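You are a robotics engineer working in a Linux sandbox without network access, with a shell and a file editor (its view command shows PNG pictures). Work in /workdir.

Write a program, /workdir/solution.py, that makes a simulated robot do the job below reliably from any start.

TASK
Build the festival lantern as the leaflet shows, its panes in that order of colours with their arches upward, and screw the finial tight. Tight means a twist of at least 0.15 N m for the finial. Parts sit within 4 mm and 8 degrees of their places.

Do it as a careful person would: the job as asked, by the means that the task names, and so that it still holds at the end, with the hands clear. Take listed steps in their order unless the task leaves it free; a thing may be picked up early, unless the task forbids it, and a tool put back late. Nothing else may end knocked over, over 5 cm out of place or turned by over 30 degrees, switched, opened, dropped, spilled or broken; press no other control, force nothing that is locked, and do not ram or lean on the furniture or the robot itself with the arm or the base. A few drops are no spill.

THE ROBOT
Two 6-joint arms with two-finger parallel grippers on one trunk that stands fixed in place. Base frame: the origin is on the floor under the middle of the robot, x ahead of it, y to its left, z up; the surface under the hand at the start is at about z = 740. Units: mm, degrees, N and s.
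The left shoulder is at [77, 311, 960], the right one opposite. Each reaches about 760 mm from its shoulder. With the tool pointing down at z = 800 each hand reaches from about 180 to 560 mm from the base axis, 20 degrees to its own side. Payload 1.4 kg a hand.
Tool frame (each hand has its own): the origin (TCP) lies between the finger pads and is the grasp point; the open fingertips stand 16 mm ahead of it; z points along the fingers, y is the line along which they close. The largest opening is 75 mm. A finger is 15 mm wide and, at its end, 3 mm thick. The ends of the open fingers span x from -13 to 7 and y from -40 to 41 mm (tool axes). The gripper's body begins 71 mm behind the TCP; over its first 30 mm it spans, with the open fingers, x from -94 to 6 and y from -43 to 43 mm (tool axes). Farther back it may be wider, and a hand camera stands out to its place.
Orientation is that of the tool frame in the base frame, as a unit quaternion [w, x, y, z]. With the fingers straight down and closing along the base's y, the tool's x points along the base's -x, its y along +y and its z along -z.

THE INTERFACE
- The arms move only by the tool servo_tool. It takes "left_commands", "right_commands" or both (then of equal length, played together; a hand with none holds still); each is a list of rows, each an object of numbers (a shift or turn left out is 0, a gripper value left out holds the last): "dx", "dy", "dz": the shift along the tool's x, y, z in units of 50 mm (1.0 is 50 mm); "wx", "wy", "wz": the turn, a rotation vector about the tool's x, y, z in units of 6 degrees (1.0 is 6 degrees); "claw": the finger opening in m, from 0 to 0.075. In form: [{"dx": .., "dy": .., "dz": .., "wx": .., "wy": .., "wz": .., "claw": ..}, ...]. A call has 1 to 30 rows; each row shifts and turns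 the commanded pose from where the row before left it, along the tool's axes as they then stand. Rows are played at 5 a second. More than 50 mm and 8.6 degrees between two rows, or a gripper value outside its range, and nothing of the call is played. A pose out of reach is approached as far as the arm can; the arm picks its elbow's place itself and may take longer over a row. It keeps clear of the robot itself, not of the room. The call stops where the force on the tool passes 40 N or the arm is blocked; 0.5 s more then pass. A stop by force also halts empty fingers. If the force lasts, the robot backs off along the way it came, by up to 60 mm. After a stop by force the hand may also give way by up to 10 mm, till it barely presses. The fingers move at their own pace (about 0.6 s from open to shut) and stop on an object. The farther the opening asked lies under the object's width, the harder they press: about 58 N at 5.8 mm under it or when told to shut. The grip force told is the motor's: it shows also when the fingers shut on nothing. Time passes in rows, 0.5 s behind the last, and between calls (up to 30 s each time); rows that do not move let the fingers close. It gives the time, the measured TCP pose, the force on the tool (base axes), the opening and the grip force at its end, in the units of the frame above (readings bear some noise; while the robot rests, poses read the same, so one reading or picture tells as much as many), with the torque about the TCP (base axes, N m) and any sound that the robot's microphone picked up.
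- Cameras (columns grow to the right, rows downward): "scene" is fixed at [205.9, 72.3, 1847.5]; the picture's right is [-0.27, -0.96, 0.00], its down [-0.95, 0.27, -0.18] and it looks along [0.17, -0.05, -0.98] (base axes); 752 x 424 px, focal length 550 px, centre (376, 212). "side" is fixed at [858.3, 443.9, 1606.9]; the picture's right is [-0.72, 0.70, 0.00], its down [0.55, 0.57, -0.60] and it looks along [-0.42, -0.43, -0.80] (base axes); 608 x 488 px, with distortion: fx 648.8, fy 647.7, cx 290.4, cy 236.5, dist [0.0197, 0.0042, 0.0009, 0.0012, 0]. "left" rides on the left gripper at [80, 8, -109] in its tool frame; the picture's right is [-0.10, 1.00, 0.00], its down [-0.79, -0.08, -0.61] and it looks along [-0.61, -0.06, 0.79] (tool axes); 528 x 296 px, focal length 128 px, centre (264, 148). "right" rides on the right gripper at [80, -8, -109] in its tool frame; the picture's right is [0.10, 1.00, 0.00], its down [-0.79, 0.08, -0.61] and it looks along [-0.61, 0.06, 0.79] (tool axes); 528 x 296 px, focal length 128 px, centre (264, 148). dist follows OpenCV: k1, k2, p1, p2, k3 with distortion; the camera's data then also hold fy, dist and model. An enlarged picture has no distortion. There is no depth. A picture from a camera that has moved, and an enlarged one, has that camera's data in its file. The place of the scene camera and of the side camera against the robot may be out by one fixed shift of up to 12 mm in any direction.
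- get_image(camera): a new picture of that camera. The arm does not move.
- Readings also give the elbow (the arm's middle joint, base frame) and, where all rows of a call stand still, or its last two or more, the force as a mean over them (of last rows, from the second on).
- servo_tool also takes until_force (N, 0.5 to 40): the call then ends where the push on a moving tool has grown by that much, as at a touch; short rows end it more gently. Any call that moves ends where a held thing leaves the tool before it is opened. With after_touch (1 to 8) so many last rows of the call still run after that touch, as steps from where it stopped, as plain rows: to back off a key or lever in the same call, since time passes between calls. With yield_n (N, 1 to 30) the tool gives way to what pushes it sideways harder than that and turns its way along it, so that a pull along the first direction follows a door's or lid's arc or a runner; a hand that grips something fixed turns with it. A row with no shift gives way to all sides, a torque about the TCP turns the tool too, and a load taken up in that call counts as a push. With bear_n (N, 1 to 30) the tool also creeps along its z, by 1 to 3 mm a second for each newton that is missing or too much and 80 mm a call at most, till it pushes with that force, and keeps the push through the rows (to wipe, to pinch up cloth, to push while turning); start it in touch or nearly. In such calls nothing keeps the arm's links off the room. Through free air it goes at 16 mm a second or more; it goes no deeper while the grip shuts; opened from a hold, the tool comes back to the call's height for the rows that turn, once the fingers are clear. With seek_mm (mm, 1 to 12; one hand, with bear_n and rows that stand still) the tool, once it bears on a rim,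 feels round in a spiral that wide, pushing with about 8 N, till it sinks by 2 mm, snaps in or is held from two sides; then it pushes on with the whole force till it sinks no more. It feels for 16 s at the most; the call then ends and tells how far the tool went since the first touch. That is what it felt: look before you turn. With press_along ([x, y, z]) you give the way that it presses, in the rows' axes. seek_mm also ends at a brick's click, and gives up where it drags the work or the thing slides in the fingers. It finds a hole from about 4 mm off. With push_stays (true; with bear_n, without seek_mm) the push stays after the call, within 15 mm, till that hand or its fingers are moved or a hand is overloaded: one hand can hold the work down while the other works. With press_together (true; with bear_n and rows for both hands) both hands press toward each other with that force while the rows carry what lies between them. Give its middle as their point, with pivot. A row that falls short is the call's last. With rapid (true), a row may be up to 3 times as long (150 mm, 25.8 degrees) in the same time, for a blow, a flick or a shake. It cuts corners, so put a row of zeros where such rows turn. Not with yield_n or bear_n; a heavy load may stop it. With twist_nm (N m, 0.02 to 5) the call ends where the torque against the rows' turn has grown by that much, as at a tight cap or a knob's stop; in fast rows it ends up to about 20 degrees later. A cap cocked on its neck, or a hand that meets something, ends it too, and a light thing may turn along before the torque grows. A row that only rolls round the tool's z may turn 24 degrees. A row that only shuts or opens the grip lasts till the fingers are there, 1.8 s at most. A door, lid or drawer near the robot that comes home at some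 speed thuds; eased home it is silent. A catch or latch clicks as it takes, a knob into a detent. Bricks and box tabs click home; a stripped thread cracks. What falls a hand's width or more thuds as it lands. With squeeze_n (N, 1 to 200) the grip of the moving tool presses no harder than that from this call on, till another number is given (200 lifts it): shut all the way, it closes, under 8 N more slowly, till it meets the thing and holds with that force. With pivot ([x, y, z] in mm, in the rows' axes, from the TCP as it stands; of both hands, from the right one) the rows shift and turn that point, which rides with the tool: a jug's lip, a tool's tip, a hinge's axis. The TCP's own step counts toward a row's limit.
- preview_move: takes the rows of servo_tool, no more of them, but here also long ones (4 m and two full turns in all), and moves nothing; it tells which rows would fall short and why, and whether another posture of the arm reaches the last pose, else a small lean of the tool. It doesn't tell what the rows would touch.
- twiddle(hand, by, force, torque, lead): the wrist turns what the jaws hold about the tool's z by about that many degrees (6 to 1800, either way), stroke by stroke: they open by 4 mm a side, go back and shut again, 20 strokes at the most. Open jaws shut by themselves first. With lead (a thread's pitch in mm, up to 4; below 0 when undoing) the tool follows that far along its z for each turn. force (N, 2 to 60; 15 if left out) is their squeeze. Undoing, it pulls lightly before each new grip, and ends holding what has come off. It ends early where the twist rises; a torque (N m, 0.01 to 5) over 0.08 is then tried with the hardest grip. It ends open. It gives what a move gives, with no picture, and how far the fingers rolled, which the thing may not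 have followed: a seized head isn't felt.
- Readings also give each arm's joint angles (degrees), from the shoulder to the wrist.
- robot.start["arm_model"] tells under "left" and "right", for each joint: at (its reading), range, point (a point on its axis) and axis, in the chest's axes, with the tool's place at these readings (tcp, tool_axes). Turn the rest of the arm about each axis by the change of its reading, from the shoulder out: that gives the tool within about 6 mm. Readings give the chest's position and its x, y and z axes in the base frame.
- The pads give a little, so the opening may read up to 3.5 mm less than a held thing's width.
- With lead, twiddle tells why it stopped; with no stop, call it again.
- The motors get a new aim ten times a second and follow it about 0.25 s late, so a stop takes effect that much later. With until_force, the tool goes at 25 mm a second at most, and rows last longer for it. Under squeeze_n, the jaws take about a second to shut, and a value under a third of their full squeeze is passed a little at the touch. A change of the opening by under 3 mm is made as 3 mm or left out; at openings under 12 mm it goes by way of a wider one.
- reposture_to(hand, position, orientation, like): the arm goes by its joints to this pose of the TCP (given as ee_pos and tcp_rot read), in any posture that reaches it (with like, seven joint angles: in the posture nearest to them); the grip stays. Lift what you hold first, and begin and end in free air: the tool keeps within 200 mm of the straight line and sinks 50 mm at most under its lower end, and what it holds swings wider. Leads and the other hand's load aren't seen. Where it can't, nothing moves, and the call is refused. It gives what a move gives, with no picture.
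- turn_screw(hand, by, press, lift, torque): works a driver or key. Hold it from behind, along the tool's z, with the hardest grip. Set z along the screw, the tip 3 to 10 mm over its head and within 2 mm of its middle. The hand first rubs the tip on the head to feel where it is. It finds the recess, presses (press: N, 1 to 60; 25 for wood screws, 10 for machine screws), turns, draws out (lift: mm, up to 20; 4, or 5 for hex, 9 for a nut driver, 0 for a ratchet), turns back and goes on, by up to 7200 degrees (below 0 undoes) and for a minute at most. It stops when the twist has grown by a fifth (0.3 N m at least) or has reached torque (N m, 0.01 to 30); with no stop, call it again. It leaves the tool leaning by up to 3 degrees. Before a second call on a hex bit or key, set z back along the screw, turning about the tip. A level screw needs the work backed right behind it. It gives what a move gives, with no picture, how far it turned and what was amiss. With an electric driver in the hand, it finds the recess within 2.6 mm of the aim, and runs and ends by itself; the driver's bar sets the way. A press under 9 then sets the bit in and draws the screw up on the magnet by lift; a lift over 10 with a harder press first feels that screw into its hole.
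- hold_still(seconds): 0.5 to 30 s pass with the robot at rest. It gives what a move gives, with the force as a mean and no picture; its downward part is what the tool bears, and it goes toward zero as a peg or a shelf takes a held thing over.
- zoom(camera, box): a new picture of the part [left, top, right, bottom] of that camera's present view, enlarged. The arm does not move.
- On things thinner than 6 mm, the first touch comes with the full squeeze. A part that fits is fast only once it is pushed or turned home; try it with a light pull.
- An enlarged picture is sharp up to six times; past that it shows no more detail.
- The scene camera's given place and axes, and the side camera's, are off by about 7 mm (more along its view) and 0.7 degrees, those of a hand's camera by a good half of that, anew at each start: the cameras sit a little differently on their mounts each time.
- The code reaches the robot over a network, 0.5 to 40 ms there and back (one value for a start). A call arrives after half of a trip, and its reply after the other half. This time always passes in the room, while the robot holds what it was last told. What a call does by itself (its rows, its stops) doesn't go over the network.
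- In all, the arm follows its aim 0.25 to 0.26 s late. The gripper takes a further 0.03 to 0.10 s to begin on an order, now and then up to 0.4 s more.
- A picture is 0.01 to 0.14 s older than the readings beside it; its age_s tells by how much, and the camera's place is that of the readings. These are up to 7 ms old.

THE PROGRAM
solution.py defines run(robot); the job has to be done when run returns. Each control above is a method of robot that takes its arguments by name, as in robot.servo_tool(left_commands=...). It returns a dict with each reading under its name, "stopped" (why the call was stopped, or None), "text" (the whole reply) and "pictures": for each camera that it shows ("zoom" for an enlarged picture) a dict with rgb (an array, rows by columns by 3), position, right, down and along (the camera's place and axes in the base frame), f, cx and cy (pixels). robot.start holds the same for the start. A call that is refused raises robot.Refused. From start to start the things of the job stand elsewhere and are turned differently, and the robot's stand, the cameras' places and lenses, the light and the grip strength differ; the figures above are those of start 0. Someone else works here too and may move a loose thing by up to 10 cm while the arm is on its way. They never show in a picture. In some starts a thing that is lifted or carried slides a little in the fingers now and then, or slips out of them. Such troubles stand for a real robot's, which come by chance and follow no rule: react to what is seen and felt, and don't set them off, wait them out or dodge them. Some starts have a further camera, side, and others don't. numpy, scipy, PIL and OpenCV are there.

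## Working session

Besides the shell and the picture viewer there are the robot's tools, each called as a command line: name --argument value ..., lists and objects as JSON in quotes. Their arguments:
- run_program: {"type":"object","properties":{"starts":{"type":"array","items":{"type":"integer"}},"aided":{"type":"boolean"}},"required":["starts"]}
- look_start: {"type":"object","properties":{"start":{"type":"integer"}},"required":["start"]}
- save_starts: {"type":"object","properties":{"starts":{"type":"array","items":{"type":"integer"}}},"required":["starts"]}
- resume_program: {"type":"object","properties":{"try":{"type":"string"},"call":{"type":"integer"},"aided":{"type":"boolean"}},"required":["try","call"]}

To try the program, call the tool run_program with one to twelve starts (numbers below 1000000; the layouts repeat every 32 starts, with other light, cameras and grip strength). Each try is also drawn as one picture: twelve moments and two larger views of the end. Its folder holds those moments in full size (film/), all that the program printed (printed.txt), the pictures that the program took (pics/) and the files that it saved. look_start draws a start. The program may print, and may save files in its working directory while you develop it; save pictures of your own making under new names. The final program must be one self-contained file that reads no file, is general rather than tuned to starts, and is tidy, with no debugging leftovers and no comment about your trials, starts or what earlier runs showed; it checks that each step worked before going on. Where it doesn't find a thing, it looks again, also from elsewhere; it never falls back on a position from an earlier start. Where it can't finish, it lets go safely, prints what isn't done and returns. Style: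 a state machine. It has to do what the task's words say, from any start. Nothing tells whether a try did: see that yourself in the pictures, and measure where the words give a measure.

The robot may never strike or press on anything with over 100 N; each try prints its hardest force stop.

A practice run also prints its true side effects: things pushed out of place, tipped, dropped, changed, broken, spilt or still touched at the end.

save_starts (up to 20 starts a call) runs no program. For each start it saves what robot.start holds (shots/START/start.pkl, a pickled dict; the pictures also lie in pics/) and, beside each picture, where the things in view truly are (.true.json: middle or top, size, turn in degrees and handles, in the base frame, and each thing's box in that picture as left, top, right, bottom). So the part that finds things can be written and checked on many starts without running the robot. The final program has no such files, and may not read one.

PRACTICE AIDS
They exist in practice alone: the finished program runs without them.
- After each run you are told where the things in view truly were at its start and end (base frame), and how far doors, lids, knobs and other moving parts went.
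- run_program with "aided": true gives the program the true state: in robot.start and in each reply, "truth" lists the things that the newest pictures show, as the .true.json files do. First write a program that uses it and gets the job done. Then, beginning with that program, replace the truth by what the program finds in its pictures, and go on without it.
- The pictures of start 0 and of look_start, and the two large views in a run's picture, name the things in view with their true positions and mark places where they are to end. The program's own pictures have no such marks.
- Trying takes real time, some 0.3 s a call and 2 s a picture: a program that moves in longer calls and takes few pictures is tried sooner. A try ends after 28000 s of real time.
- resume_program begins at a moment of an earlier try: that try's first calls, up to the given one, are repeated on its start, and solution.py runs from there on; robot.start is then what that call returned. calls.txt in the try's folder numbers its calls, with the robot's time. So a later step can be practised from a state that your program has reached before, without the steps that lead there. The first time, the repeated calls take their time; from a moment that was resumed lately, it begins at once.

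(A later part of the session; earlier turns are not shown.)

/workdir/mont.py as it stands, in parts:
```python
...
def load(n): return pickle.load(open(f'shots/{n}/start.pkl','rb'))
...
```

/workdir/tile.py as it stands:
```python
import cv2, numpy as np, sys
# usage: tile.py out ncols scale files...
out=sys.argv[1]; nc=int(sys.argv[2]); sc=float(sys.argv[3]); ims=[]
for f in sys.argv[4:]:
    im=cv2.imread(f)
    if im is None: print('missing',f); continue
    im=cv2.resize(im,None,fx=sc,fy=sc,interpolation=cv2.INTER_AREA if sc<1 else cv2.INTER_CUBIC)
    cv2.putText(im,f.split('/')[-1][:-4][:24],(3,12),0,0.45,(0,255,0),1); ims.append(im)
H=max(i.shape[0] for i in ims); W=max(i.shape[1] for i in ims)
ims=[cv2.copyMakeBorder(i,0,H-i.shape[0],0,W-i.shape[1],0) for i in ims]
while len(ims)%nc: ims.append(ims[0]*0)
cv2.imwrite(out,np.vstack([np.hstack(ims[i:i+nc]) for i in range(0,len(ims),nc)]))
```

View /workdir/v/a.png

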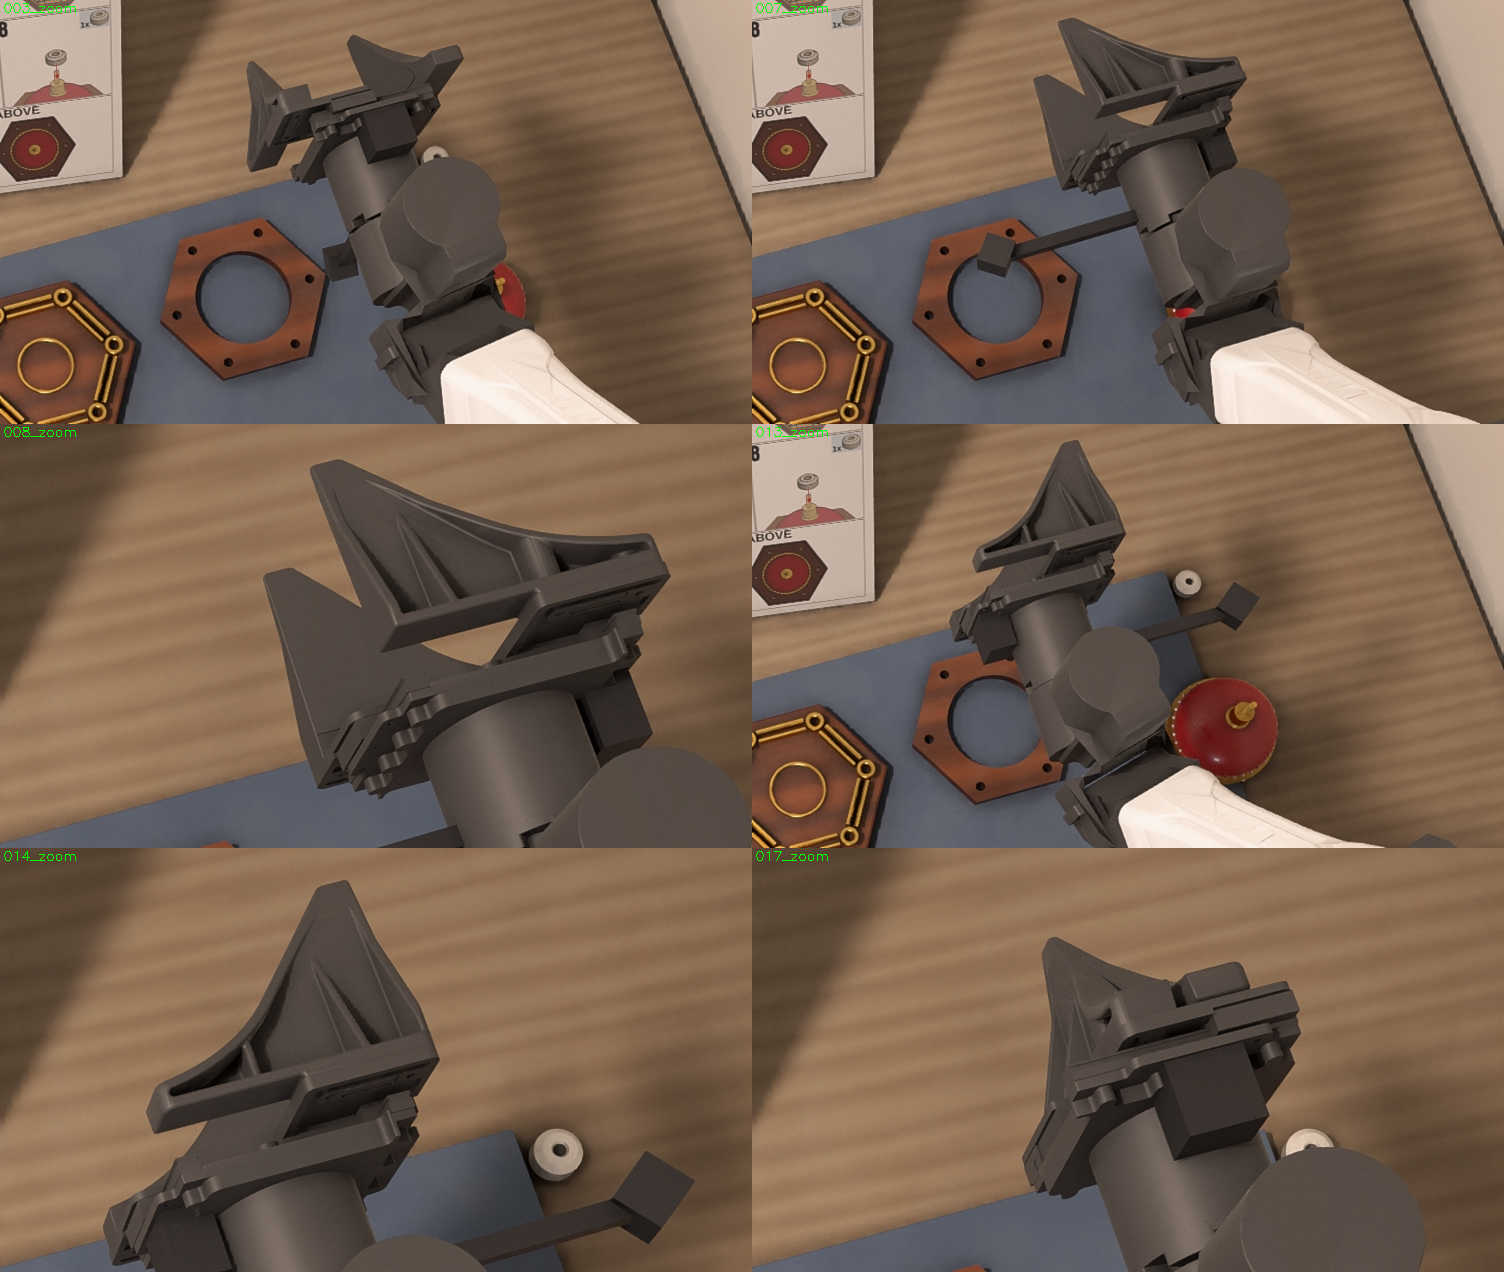

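```bash
cd /workdir && P=runs/004_start0/pics; python3 tile.py v/a.png 3 1 $P/018_zoom.png $P/045_zoom.png $P/051_zoom.png $P/056_zoom.png $P/060_zoom.png $P/066_zoom.png $P/071_zoom.png $P/077_zoom.png $P/094_zoom.png $P/102_zoom.png $P/113_zoom.png $P/123_zoom.png $P/029_zoom.png $P/039_zoom.png $P/139_zoom.png
```

```text
(no output)
```

View /workdir/v/a.png

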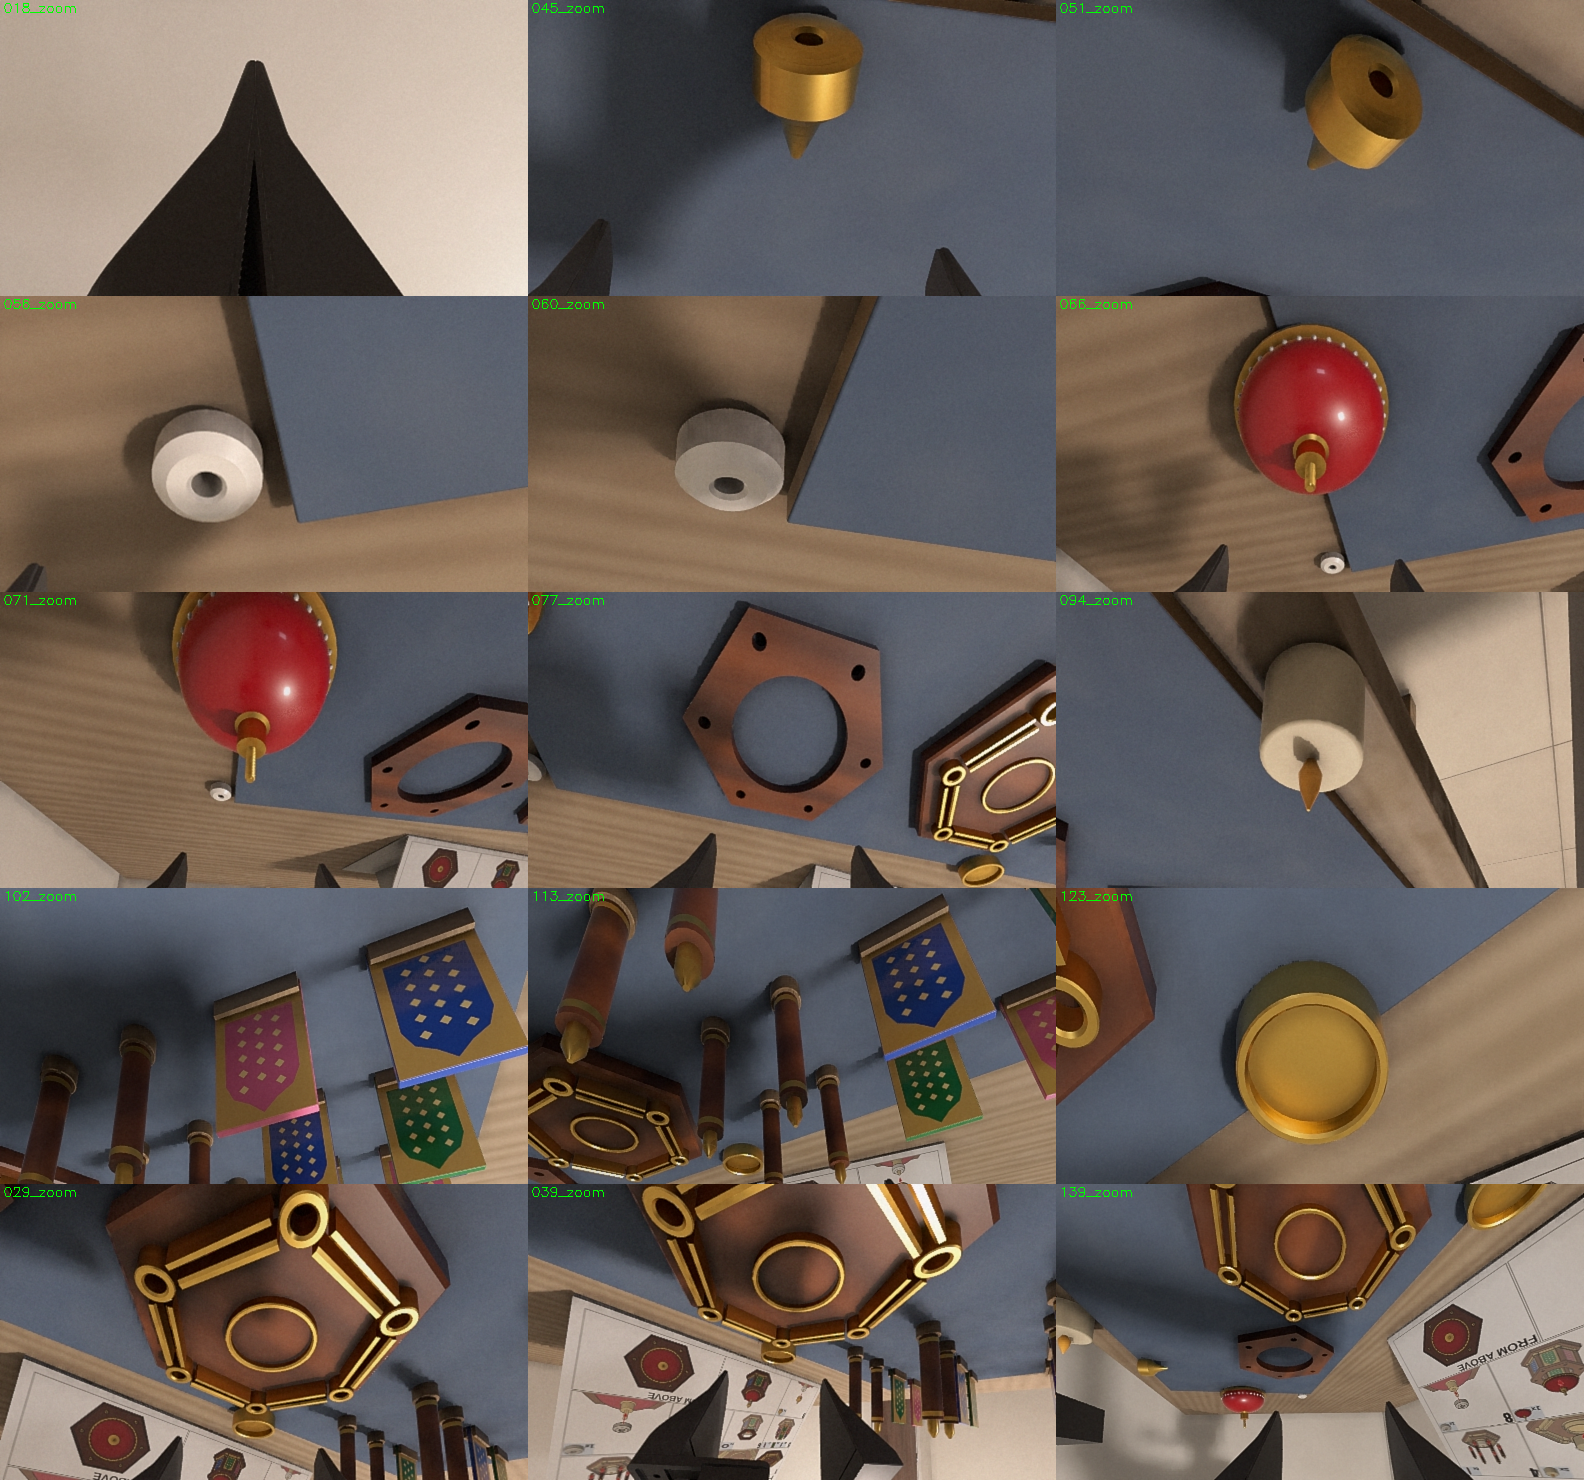

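```bash
cd /workdir
cat > rect.py <<'EOF'
import cv2, numpy as np, json, sys
def loadpic(f):
    c=json.load(open(f[:-4]+'.json')); c['rgb']=cv2.imread(f)[:,:,::-1].copy(); return c
def rect(c,cx,cy,hx,hy,z,s,grid=10):
    xs=cx+hx-np.arange(int(2*hx*s))/s; ys=cy+hy-np.arange(int(2*hy*s))/s
    X,Y=np.meshgrid(xs,ys,indexing='ij'); P=np.stack([X,Y,X*0+z],-1)-c['position']
    v=P@np.array([c['right'],c['down'],c['along']]).T
    im=cv2.remap(c['rgb'][:,:,::-1],(c['cx']-.5+c['f']*v[...,0]/v[...,2]).astype('f4'),(c['cy']-.5+c['f']*v[...,1]/v[...,2]).astype('f4'),cv2.INTER_CUBIC)
    o=im.copy()
    for g in range(-1000,1000,grid):
        r=int((hx-g)*s); cv2.line(o,(0,r),(9999,r),(255,255,255),1); q=int((hy-g)*s); cv2.line(o,(q,0),(q,9999),(255,255,255),1)
    im=cv2.addWeighted(im,.8,o,.2,0)
    for g in range(-1000,1000,grid*2):
        cv2.putText(im,str(g),(0,int((hx-g)*s)),0,.4,(0,255,0),1); cv2.putText(im,str(g),(int((hy-g)*s),10),0,.4,(0,255,0),1)
    return im
if __name__=='__main__':
    P='runs/004_start0/pics/'
    a=rect(loadpic(P+'144_zoom.png'),470,-30,95,95,771,4)
    b=rect(loadpic(P+'149_zoom.png'),480,-230,95,95,761,4)
    c=rect(loadpic(P+'143_scene.png'),470,-30,220,475,749,1.6,25)
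    cv2.imwrite('v/a.png',np.vstack([np.hstack([a,b]),c]))
EOF
python3 rect.py
```

```text
(no output)
```

View /workdir/v/a.png

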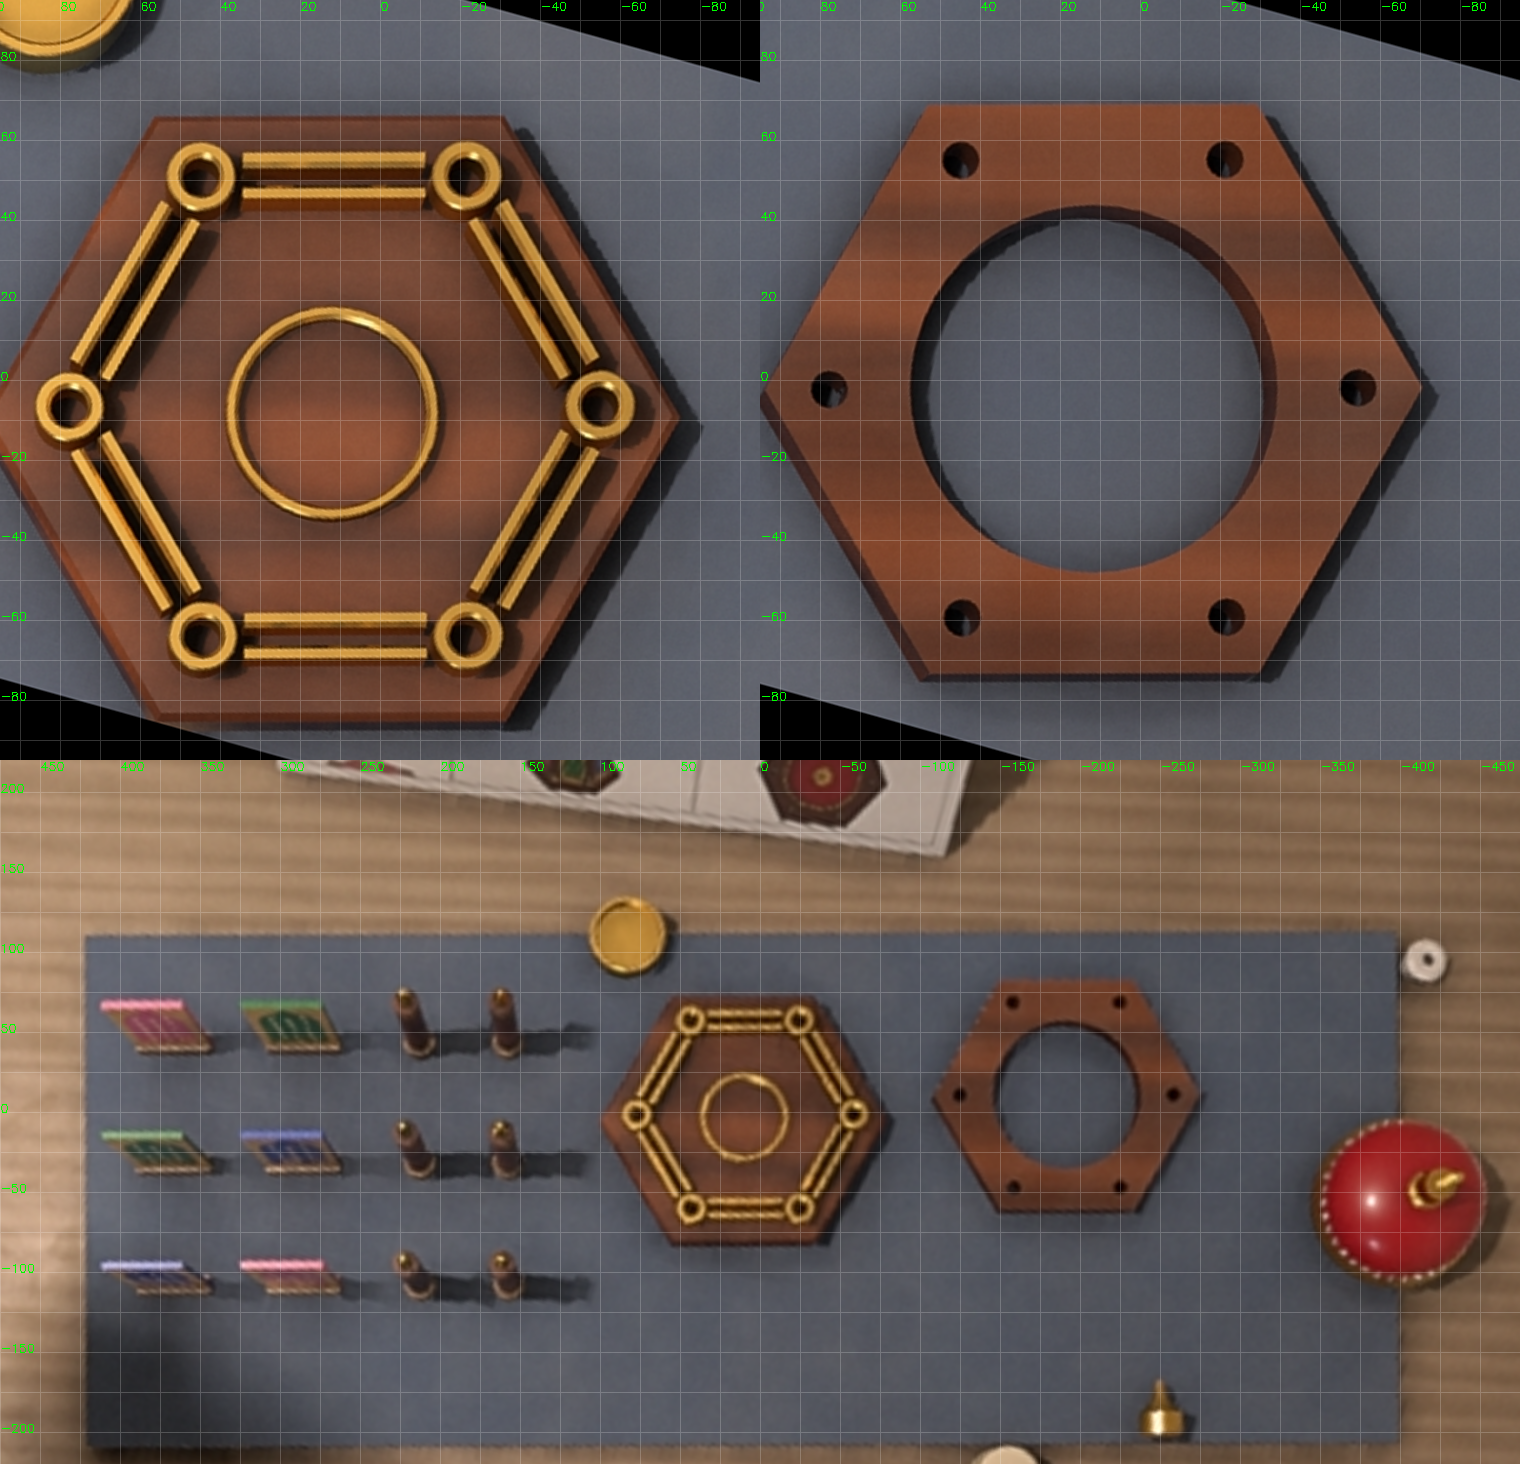

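```bash
mkdir -p /workdir/src && cd /workdir/src && cat > a_head.py <<'EOF'
"""Builds the festival lantern: holder, candle, pillars, panes, roof ring, dome, bead, finial.

Every part has a small solid model. The models are matched to the edges in the pictures, which
tells where the hands, the board and the parts truly are. A planner picks hand, grip and way for
each part, and a state machine fetches, fits and checks the parts in the leaflet's order.

Lengths are in mm and angles in degrees, unless a name says otherwise. Poses are 4 x 4 matrices.
The world frame is the board's: its origin is on the mat under the middle of the lantern.
"""
import itertools
import math

import cv2
import numpy as np
from scipy.spatial import ConvexHull
from scipy.spatial.transform import Rotation

EOF
cat > b_geom.py <<'EOF'

# ---------------------------------------------------------------------------- poses

UP = np.array([0.0, 0.0, 1.0])


def unit(v):
    v = np.asarray(v, float)
    return v / (np.linalg.norm(v, axis=-1, keepdims=True) + 1e-12)


def norm(v):
    return float(np.linalg.norm(v))


def turn(vector):
    """Rotation matrix of a rotation vector in degrees."""
    return cv2.Rodrigues(np.radians(np.asarray(vector, float)))[0]


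def turn_vector(matrix):
    return np.degrees(Rotation.from_matrix(matrix).as_rotvec())


def pose(place=(0, 0, 0), rotation=None):
    result = np.eye(4)
    result[:3, 3] = place
    if rotation is not None:
        result[:3, :3] = rotation
    return result


def spun(degrees, place=(0, 0, 0)):
    return pose(place, turn([0, 0, degrees]))


def inverse(T):
    return pose(-T[:3, :3].T @ T[:3, 3], T[:3, :3].T)


def carry(T, points):
    return np.asarray(points, float) @ T[:3, :3].T + T[:3, 3]


def shifted(T, by):
    return pose(T[:3, 3] + by, T[:3, :3])


def from_step(step):
    return pose(step[:3], turn(step[3:]))


def to_step(T):
    return np.r_[T[:3, 3], turn_vector(T[:3, :3])]


def between(A, B, share):
    swing = turn_vector(A[:3, :3].T @ B[:3, :3])
    return pose(A[:3, 3] + share * (B[:3, 3] - A[:3, 3]), A[:3, :3] @ turn(share * swing))


def apart(A, B):
    """Distance and angle between two poses."""
    step = to_step(inverse(A) @ B)
    return norm(step[:3]), norm(step[3:])


def angle_between(a, b):
    return math.degrees(math.atan2(norm(np.cross(a, b)), float(np.dot(a, b))))


def swing_onto(a, b):
    """The shortest rotation that takes direction a to direction b."""
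    axis = np.cross(a, b)
    if norm(axis) < 1e-9:
        axis = np.cross(a, [0.3, 0.5, 0.8])
    return turn(unit(axis) * angle_between(a, b))


def heading(v):
    return math.degrees(math.atan2(v[1], v[0]))


def polar(radius, degrees, z=0.0):
    return np.array([radius * math.cos(math.radians(degrees)), radius * math.sin(math.radians(degrees)), z])


def wrap(degrees, period=360.0):
    return (degrees + period / 2) % period - period / 2

EOF
cat > c_solids.py <<'EOF'

# ---------------------------------------------------------------------------- solids

class Lathe:
    """A solid of revolution about z. Each row of the profile is (radius, z, material up to the next row)."""

    def __init__(self, profile, at=(0, 0, 0)):
        self.at = np.array(at, float)
        self.r = np.array([row[0] for row in profile], float)
        self.z = np.array([row[1] for row in profile], float)
        for i in range(1, len(self.z)):
            if abs(self.z[i] - self.z[i - 1]) < 1e-3:
                self.z[i] = self.z[i - 1] + 1e-3
        self.material = np.array([MATERIAL[row[2]] for row in profile[:-1]])
        self.slope = np.diff(self.r) / np.diff(self.z)
        self.middle = self.at + [0, 0, (self.z.min() + self.z.max()) / 2]
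        self.reach = math.hypot(self.r.max(), np.ptp(self.z) / 2)
        rims = self.r > 0.2
        self.circles = np.c_[self.at + np.outer(self.z[rims], UP), self.r[rims]]

    def lines(self, eye):
        """The outlines of the side faces as seen from eye."""
        eye = eye - self.at
        far = math.hypot(eye[0], eye[1]) + 1e-9
        cosine = (self.r[:-1] + self.slope * (eye[2] - self.z[:-1])) / far
        i = np.flatnonzero(np.abs(cosine) < 1)
        half = np.arccos(cosine[i])
        around = math.atan2(eye[1], eye[0]) + np.r_[half, -half]
        i = np.r_[i, i]
        ends = [np.c_[self.r[k] * np.cos(around), self.r[k] * np.sin(around), self.z[k]] for k in (i, i + 1)]
        return np.stack(ends, 1) + self.at

    def hit(self, eye, rays):
        """Distance and material of the first face that each ray meets."""
        eye = eye - self.at
        start = -rays @ eye
        o = eye + start[:, None] * rays
        dz, oz = rays[:, 2:], o[:, 2:]
        radius = self.r[:-1] + self.slope * (oz - self.z[:-1])
        a = (rays[:, :2] ** 2).sum(1)[:, None] - (self.slope * dz) ** 2
        b = (o[:, :2] * rays[:, :2]).sum(1)[:, None] - radius * self.slope * dz
        c = (o[:, :2] ** 2).sum(1)[:, None] - radius ** 2
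        with np.errstate(invalid='ignore', divide='ignore'):
            root = np.sqrt(b * b - a * c)
            t = np.stack([(-b - root) / a, (-b + root) / a])
            share = (oz + t * dz - self.z[:-1]) / np.diff(self.z)
            t = t + start[:, None]
            t = np.where((share >= 0) & (share <= 1) & (t > 0), t, np.inf).min(0)
        return t.min(1), self.material[t.argmin(1)]


class Hull:
    """A convex solid, with round holes (x, y, radius) right through it along z."""

    def __init__(self, points, material, faces=(), holes=()):
        """faces lists (direction, material) for faces that differ from the rest."""
        points = np.array(points, float)
        hull = ConvexHull(points)
        _, first, face = np.unique(np.round(hull.equations, 4) + 0.0, axis=0, return_index=True, return_inverse=True)
        self.planes = hull.equations[first]
        self.corners = points[hull.vertices]
        self.material = np.full(len(first), MATERIAL[material])
        for direction, name in faces:
            self.material[self.planes[:, :3] @ unit(direction) > 0.99] = MATERIAL[name]
        pairs = {tuple(sorted(np.delete(corners, k)))
                 for i, corners in enumerate(hull.simplices) for k in range(3)
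                 if face[i] != face[hull.neighbors[i, k]]}
        self.edges = points[np.array(sorted(pairs))]
        self.middle = (points.min(0) + points.max(0)) / 2
        self.reach = np.linalg.norm(points - self.middle, axis=1).max()
        self.holes = holes
        self.circles = np.array([[x, y, z, r] for x, y, r in holes
                                 for z in (points[:, 2].min(), points[:, 2].max())]).reshape(-1, 4)

    def lines(self, eye):
        return self.edges

    def hit(self, eye, rays):
        towards = rays @ self.planes[:, :3].T
        with np.errstate(invalid='ignore', divide='ignore'):
            t = -(self.planes[:, :3] @ eye + self.planes[:, 3]) / towards
        entries = np.where(towards < 0, t, -np.inf)
        enter, leave = entries.max(1), np.where(towards > 0, t, np.inf).min(1)
        material = self.material[entries.argmax(1)]
        for x, y, r in self.holes:
            o = eye[:2] - [x, y]
            a, b = (rays[:, :2] ** 2).sum(1) + 1e-12, rays[:, :2] @ o
            root = np.sqrt(np.maximum(b * b - a * (o @ o - r * r), 0))
            inside = (enter > (-b - root) / a) & (enter < (-b + root) / a)
            enter = np.where(inside, (-b + root) / a, enter)
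            material = np.where(inside, MATERIAL['bore' if r < 10 else 'wood side'], material)
        return np.where((enter < leave) & (enter > 0), enter, np.inf), material


def box(low, high):
    return np.array(list(itertools.product(*zip(low, high))), float)


def hexagon(apothem, z):
    return [polar(apothem / math.cos(math.pi / 6), 30 + 60 * k, z) for k in range(6)]


class Body:
    """Something with a pose, given in its parent's frame, and with solids that show in pictures."""

    def __init__(self, name, solids=(), T=None, parent=None):
        self.name, self.solids, self.parent = name, list(solids), parent
        self.T = np.eye(4) if T is None else T

    @property
    def world(self):
        return self.T if self.parent is None else self.parent.world @ self.T

    def rides_on(self, other):
        return self is other or (self.parent is not None and self.parent.rides_on(other))

    def attach(self, parent):
        world = self.world
        self.parent = parent
        self.T = world if parent is None else inverse(parent.world) @ world

EOF
cat > d_vision.py <<'EOF'

# ---------------------------------------------------------------------------- matching models to pictures

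def colour_of(rgb):
    """Two colour ratios and the brightness, all as logarithms."""
    logs = np.log(np.asarray(rgb, np.float32) + 6.0)
    return np.stack([logs[..., 0] - logs[..., 1], logs[..., 2] - logs[..., 1], logs[..., 1]], -1)


def mat_colour(rgb):
    """The colour of the blue mat in a picture, which serves as its white balance; None if too little shows."""
    colour = colour_of(cv2.blur(rgb, (5, 5))[::3, ::3]).reshape(-1, 3)
    blue = colour[:, 1] - colour[:, 0]
    colour = colour[(blue > 0.13) & (blue < 0.8) & (colour[:, 1] > 0.05) & (colour[:, 2] > 3.6)]
    if len(colour) < 300:
        return None
    return np.median(colour[colour[:, 2] >= np.median(colour[:, 2])], 0)


def likelihood(colour, material):
    """How well colours (relative to the mat's) suit materials, as a logarithm; 0 is no better than chance."""
    off = np.einsum('...ij,...j->...i', COLOUR_WHITEN[material], colour - COLOUR_MEAN[material])
    return np.maximum(COLOUR_PEAK[material] - 3.5 * np.log1p((off ** 2).sum(-1) / 4.0), 0.0)


class View:
    """A picture, and the body that stands for its camera (x right, y down, z along the view)."""

    def __init__(self, picture, camera, balance):
        self.rgb, self.camera, self.balance = picture['rgb'], camera, balance
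        self.f, self.centre = float(picture['f']), np.array([picture['cx'], picture['cy']], float) - 0.5
        self.size = np.array(self.rgb.shape[1::-1])
        self.smooth = cv2.GaussianBlur(self.rgb.astype(np.float32), (0, 0), 0.6)

    def project(self, points):
        local = carry(inverse(self.camera.world), points)
        return self.centre + self.f * local[..., :2] / np.maximum(local[..., 2:], 1e-3)

    def rays(self, pixels):
        flat = (np.asarray(pixels, float) - self.centre) / self.f
        return unit(np.concatenate([flat, np.ones_like(flat[..., :1])], -1)) @ self.camera.world[:3, :3].T

    def on_level(self, pixels, z):
        """The points at height z that show at these pixels."""
        eye, rays = self.camera.world[:3, 3], self.rays(pixels)
        return eye + rays * ((z - eye[2]) / np.minimum(rays[..., 2:], -1e-6))

    def inside(self, pixels, border=0.0):
        return ((pixels >= border) & (pixels <= self.size - 1 - border)).all(-1)

    def sample(self, pixels):
        pixels = pixels.astype(np.float32)
        return cv2.remap(self.smooth, pixels[..., 0], pixels[..., 1], cv2.INTER_LINEAR, borderMode=cv2.BORDER_REPLICATE)

    def cast(self, bodies, pixels):
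        """Distance, material and body number of what the models show at these pixels."""
        eye, rays = self.camera.world[:3, 3], self.rays(pixels)
        depth, material, owner = np.full(len(rays), np.inf), np.zeros(len(rays), int), np.full(len(rays), -1)
        for number, body in enumerate(bodies):
            T = body.world
            local_eye, local_rays = (eye - T[:3, 3]) @ T[:3, :3], rays @ T[:3, :3]
            for solid in body.solids:
                to_middle = solid.middle - local_eye
                beyond = to_middle @ to_middle - solid.reach ** 2
                i = np.flatnonzero(local_rays @ to_middle > (math.sqrt(beyond) if beyond > 0 else -np.inf))
                if len(i):
                    t, face = solid.hit(local_eye, local_rays[i])
                    nearer = t < depth[i]
                    i = i[nearer]
                    depth[i], material[i], owner[i] = t[nearer], face[nearer], number
        return depth, material, owner

    def outline(self, body, spacing):
        """Points along all edges of a body, about spacing pixels apart, and their directions, in its own frame."""
        eye = carry(inverse(body.world), self.camera.world[:3, 3])
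        lines = np.concatenate([solid.lines(eye) for solid in body.solids])
        a, along = lines[:, 0] - eye, unit(lines[:, 1] - lines[:, 0])
        start = (a * along).sum(1)
        far = np.linalg.norm(a - start[:, None] * along, axis=1) + 1e-6
        first = np.arctan2(start, far)
        sweep = np.arctan2(start + np.linalg.norm(lines[:, 1] - lines[:, 0], axis=1), far) - first
        i, share = spread(np.round(sweep * self.f / spacing).astype(int))
        points = [lines[i, 0] + along[i] * (far[i] * np.tan(first[i] + share * sweep[i]) - start[i])[:, None]]
        directions = [along[i]]
        circles = np.concatenate([solid.circles for solid in body.solids])
        size = circles[:, 3] * self.f / np.linalg.norm(circles[:, :3] - eye, axis=1)
        i, share = spread(np.minimum(np.round(2 * math.pi * size / spacing), 200).astype(int))
        cosine, sine = np.cos(2 * math.pi * share), np.sin(2 * math.pi * share)
        points.append(circles[i, :3] + circles[i, 3:] * np.c_[cosine, sine, 0 * sine])
        directions.append(np.c_[-sine, cosine, 0 * sine])
        return np.concatenate(points), np.concatenate(directions)


def spread(counts):
    """For so many samples on each of several curves: each sample's curve and its share of the way along it."""
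    i = np.repeat(np.arange(len(counts)), counts)
    return i, (np.arange(len(i)) - (np.cumsum(counts) - counts)[i] + 0.5) / counts[i]


class Edges:
    """The places where a body's model shows a change of material in a view, and where the picture shows it."""

    REACH = 8

    def __init__(self, view, body, scene, search, spacing):
        self.view, self.body = view, body
        local, directions = view.outline(body, spacing)
        T, eye = body.world, view.camera.world[:3, 3]
        points = carry(T, local)
        pixels = view.project(points)
        i = np.flatnonzero(view.inside(pixels, 3))
        along = unit(view.project(points[i] + 0.01 * directions[i] @ T[:3, :3].T) - pixels[i])
        normal = along[:, ::-1] * [1, -1]
        depth, sides, _ = view.cast(scene, np.r_[pixels[i] - 0.004 * normal, pixels[i] + 0.004 * normal])
        depth, sides = depth.reshape(2, -1), sides.reshape(2, -1)
        keep = (np.abs(depth.min(0) - np.linalg.norm(points[i] - eye, axis=1)) < 1.2) & DISTINCT[sides[0], sides[1]]
        i, normal, sides = i[keep], normal[keep], sides[:, keep]
        step = max(0.75, search / self.REACH)
        clear = view.cast(scene, np.r_[pixels[i] - 2.6 * step * normal, pixels[i] + 2.6 * step * normal])[1]
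        keep = ~DISTINCT[clear.reshape(2, -1), sides].any(0)
        self.index, self.normal, self.sides = i[keep], normal[keep], sides[:, keep]
        self.local, self.found, self.weight = local[self.index], pixels[self.index], np.zeros(len(self.index))
        if len(self.index):
            self.search(step, search)

    def search(self, step, search):
        """Finds the step from the one material to the other across each edge, then its steepest place."""
        half = 3
        offsets = np.arange(-self.REACH - half, self.REACH + half + 1) * step
        rgb = self.view.sample(self.found[:, None] + offsets[:, None] * self.normal[:, None])
        colour = colour_of(rgb) - self.view.balance
        vote = np.tanh((likelihood(colour, self.sides[1][:, None]) - likelihood(colour, self.sides[0][:, None])) / 2)
        count = len(offsets) - 2 * half
        score = sum(vote[:, half + k:half + k + count] - vote[:, half - k:half - k + count] for k in (1, 2, 3)) / 6
        offsets = offsets[half:-half]
        best = (score - 0.25 * (offsets / search) ** 2).argmax(1)
        self.weight = np.clip((score[np.arange(len(best)), best] - 0.25) / 0.4, 0, 1)
        fine = offsets[best, None] + np.linspace(-3, 3, 13) * step
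        rgb = self.view.sample(self.found[:, None] + fine[..., None] * self.normal[:, None])
        change = unit(rgb[:, -3:].mean(1) - rgb[:, :3].mean(1))
        slope = np.maximum(np.einsum('nkc,nc->nk', np.diff(rgb, axis=1), change), 0) ** 2 + 1e-9
        offset = (slope * (fine[:, 1:] + fine[:, :-1]) / 2).sum(1) / slope.sum(1)
        self.found = self.found + offset[:, None] * self.normal

    def misses(self):
        """How far, in pixels, the picture's edges lie from the model's."""
        return ((self.found - self.view.project(carry(self.body.world, self.local))) * self.normal).sum(1)

    def jacobian(self, free):
        """How the model's edges move for steps of the free bodies, each in its own frame."""
        C, points = self.view.camera.world, carry(self.body.world, self.local)
        seen = carry(inverse(C), points)
        pull = np.c_[self.normal, -(self.normal * seen[:, :2]).sum(1) / seen[:, 2]] * self.view.f / seen[:, 2:]
        pull = pull @ C[:3, :3].T
        columns = []
        for body in free:
            sign, T = self.body.rides_on(body) - self.view.camera.rides_on(body), body.world
            lever = np.cross(points - T[:3, 3], pull) * math.pi / 180
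            columns.append(sign * np.c_[pull @ T[:3, :3], lever @ T[:3, :3]])
        return np.concatenate(columns, 1)


class Match:
    """Moves some bodies till the models' edges lie on the pictures' edges.

    free maps each body that may move to how far it may be off: six deviations in its own frame, or a covariance.
    """

    EDGE_NOISE = 1.0

    def __init__(self, views, scene, free, searches, use=None, spacing=5.0):
        self.free = list(free)
        self.start = [body.T.copy() for body in self.free]
        self.prior = np.zeros((6 * len(free), 6 * len(free)))
        for k, doubt in enumerate(free.values()):
            doubt = np.asarray(doubt, float)
            self.prior[6 * k:6 * k + 6, 6 * k:6 * k + 6] = np.linalg.inv(np.diag(doubt ** 2) if doubt.ndim == 1 else doubt)
        self.covariance = np.linalg.inv(self.prior)
        for search in searches:
            self.edges = [Edges(view, body, scene, search, spacing) for view in views for body in use or scene
                          if body.solids and any(body.rides_on(f) != view.camera.rides_on(f) for f in free)]
            self.edges = [edges for edges in self.edges if len(edges.index)]
            for tolerance in (0.5, 0.3, 0.2, 0.2):
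                self.improve(max(0.7, tolerance * search), max(1.0, search / 4))

    def improve(self, tolerance, coarseness):
        drift = np.concatenate([to_step(inverse(start) @ body.T) for start, body in zip(self.start, self.free)])
        normal, pull = self.prior.copy(), -self.prior @ drift
        for edges in self.edges:
            misses, jacobian = edges.misses(), edges.jacobian(self.free)
            weight = edges.weight / (1 + (misses / tolerance) ** 2) ** 2 / (self.EDGE_NOISE * coarseness) ** 2
            normal += jacobian.T @ (jacobian * weight[:, None])
            pull += jacobian.T @ (weight * misses)
        self.covariance = np.linalg.inv(normal)
        for body, step in zip(self.free, (self.covariance @ pull).reshape(-1, 6)):
            body.T = body.T @ from_step(step)

    def doubt(self, body):
        k = 6 * self.free.index(body)
        return self.covariance[k:k + 6, k:k + 6]

    def support(self, body=None, within=1.5):
        """How many edge points (of a body, or of all) the pictures bear out, and what share of them that is."""
        chosen = [edges for edges in self.edges if body is None or edges.body is body]
        good = sum(float((edges.weight * (np.abs(edges.misses()) < within)).sum()) for edges in chosen)
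        return good, good / max(1, sum(len(edges.index) for edges in chosen))

EOF
cat > /workdir/pix.py <<'EOF'
import sys, cv2, numpy as np
sys.path.insert(0,'/workdir')
P='runs/004_start0/pics/'
def col(rgb):
    l=np.log(np.asarray(rgb,float)+6); return np.array([l[0]-l[1],l[2]-l[1],l[1]])
def at(f,x,y): 
    im=cv2.imread(P+f+'.png')[:,:,::-1]; return im[y-1:y+2,x-1:x+2].reshape(-1,3).mean(0)
m=col(at('123_zoom',230,30)); print('mat',m)
for n,f,x,y in [('table','123_zoom',450,200),('table sh','060_zoom',180,60),('holder in','123_zoom',255,170),('holder side','123_zoom',255,85),('holder rim','123_zoom',328,180),('wood','123_zoom',60,60),('wood side','123_zoom',92,100),('ring','077_zoom',270,60),('ring side','077_zoom',318,115),('rail','029_zoom',220,90),('rail2','029_zoom',340,80),('rail side','029_zoom',215,112),('socket side','029_zoom',150,60),('base','029_zoom',270,100),('base spec','029_zoom',410,70),('bead','056_zoom',180,195),('bead side','056_zoom',205,122),('bead dark','060_zoom',200,165),('board side','060_zoom',305,110),('dome','066_zoom',230,100),('dome rim','066_zoom',255,34),('candle top','094_zoom',225,165),('candle side','094_zoom',250,90),('flame','094_zoom',255,190),('pillar','102_zoom',130,220),('pillar2','113_zoom',70,80),('pin','113_zoom',160,85),('stand','102_zoom',420,48),('pane gold','102_zoom',470,165),('pink','102_zoom',235,190),('pink edge','102_zoom',260,237),('blue','102_zoom',470,130),('blue edge','102_zoom',450,186),('green','102_zoom',440,270),('finger','045_zoom',60,270),('finial','045_zoom',250,95),('finial face','045_zoom',300,55),('finial cone','045_zoom',270,130),('mat shadow','045_zoom',170,60)]:
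    print(n,at(f,x,y).round(),(col(at(f,x,y))-m).round(2))
EOF
cd /workdir; python3 pix.py
```

```text
mat [-0.0670445   0.1329624   4.58156032]
table [160. 135. 108.] [ 0.23 -0.35  0.37]
table sh [114.  91.  71.] [ 0.29 -0.37 -0.01]
holder in [168. 128.  54.] [ 0.33 -0.93  0.32]
holder side [67. 61. 36.] [ 0.16 -0.61 -0.37]
holder rim [175. 134.  58.] [ 0.32 -0.91  0.36]
wood [111.  65.  44.] [ 0.57 -0.49 -0.32]
wood side [54. 45. 48.] [ 0.23 -0.08 -0.65]
ring [113.  73.  58.] [ 0.48 -0.34 -0.21]
ring side [133.  86.  67.] [ 0.48 -0.37 -0.05]
rail [105.  74.  33.] [ 0.39 -0.86 -0.19]
rail2 [77. 30.  2.] [ 0.89 -1.66 -0.99]
rail side [76. 50. 38.] [ 0.45 -0.37 -0.56]
socket side [42. 21.  8.] [ 0.65 -0.77 -1.3 ]
base [90. 60. 48.] [ 0.44 -0.34 -0.39]
base spec [143. 114. 102.] [ 0.29 -0.24  0.2 ]
bead [213. 193. 176.] [ 0.16 -0.22  0.71]
bead side [120. 106.  96.] [ 0.18 -0.23  0.14]
bead dark [141. 128. 114.] [ 0.16 -0.24  0.32]
board side [51. 46. 44.] [ 0.17 -0.18 -0.63]
dome [149.  42.  41.] [ 1.24 -0.16 -0.71]
dome rim [127.  86.  36.] [ 0.43 -0.91 -0.06]
candle top [210. 186. 153.] [ 0.18 -0.32  0.68]
candle side [96. 79. 59.] [ 0.25 -0.4  -0.14]
flame [126.  80.  31.] [ 0.49 -0.96 -0.13]
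pillar [35. 19. 16.] [ 0.55 -0.28 -1.36]
pillar2 [59. 30. 21.] [ 0.65 -0.43 -0.99]
pin [99. 71. 30.] [ 0.37 -0.91 -0.23]
stand [51. 41. 34.] [ 0.27 -0.3  -0.74]
pane gold [136. 104.  54.] [ 0.32 -0.73  0.12]
pink [102.  43.  59.] [ 0.86  0.15 -0.69]
pink edge [134.  73.  84.] [ 0.64 -0.   -0.21]
blue [132. 120. 106.] [ 0.16 -0.25  0.25]
blue edge [102. 106. 158.] [0.03 0.25 0.14]
green [16. 60. 31.] [-1.02 -0.73 -0.39]
finger [38. 33. 33.] [ 0.17 -0.14 -0.91]
finial [142.  97.  39.] [ 0.43 -0.96  0.06]
finial face [108.  70.  23.] [ 0.47 -1.09 -0.25]
finial cone [90. 67. 35.] [ 0.35 -0.7  -0.3 ]
mat shadow [44. 45. 50.] [ 0.04 -0.05 -0.64]
```

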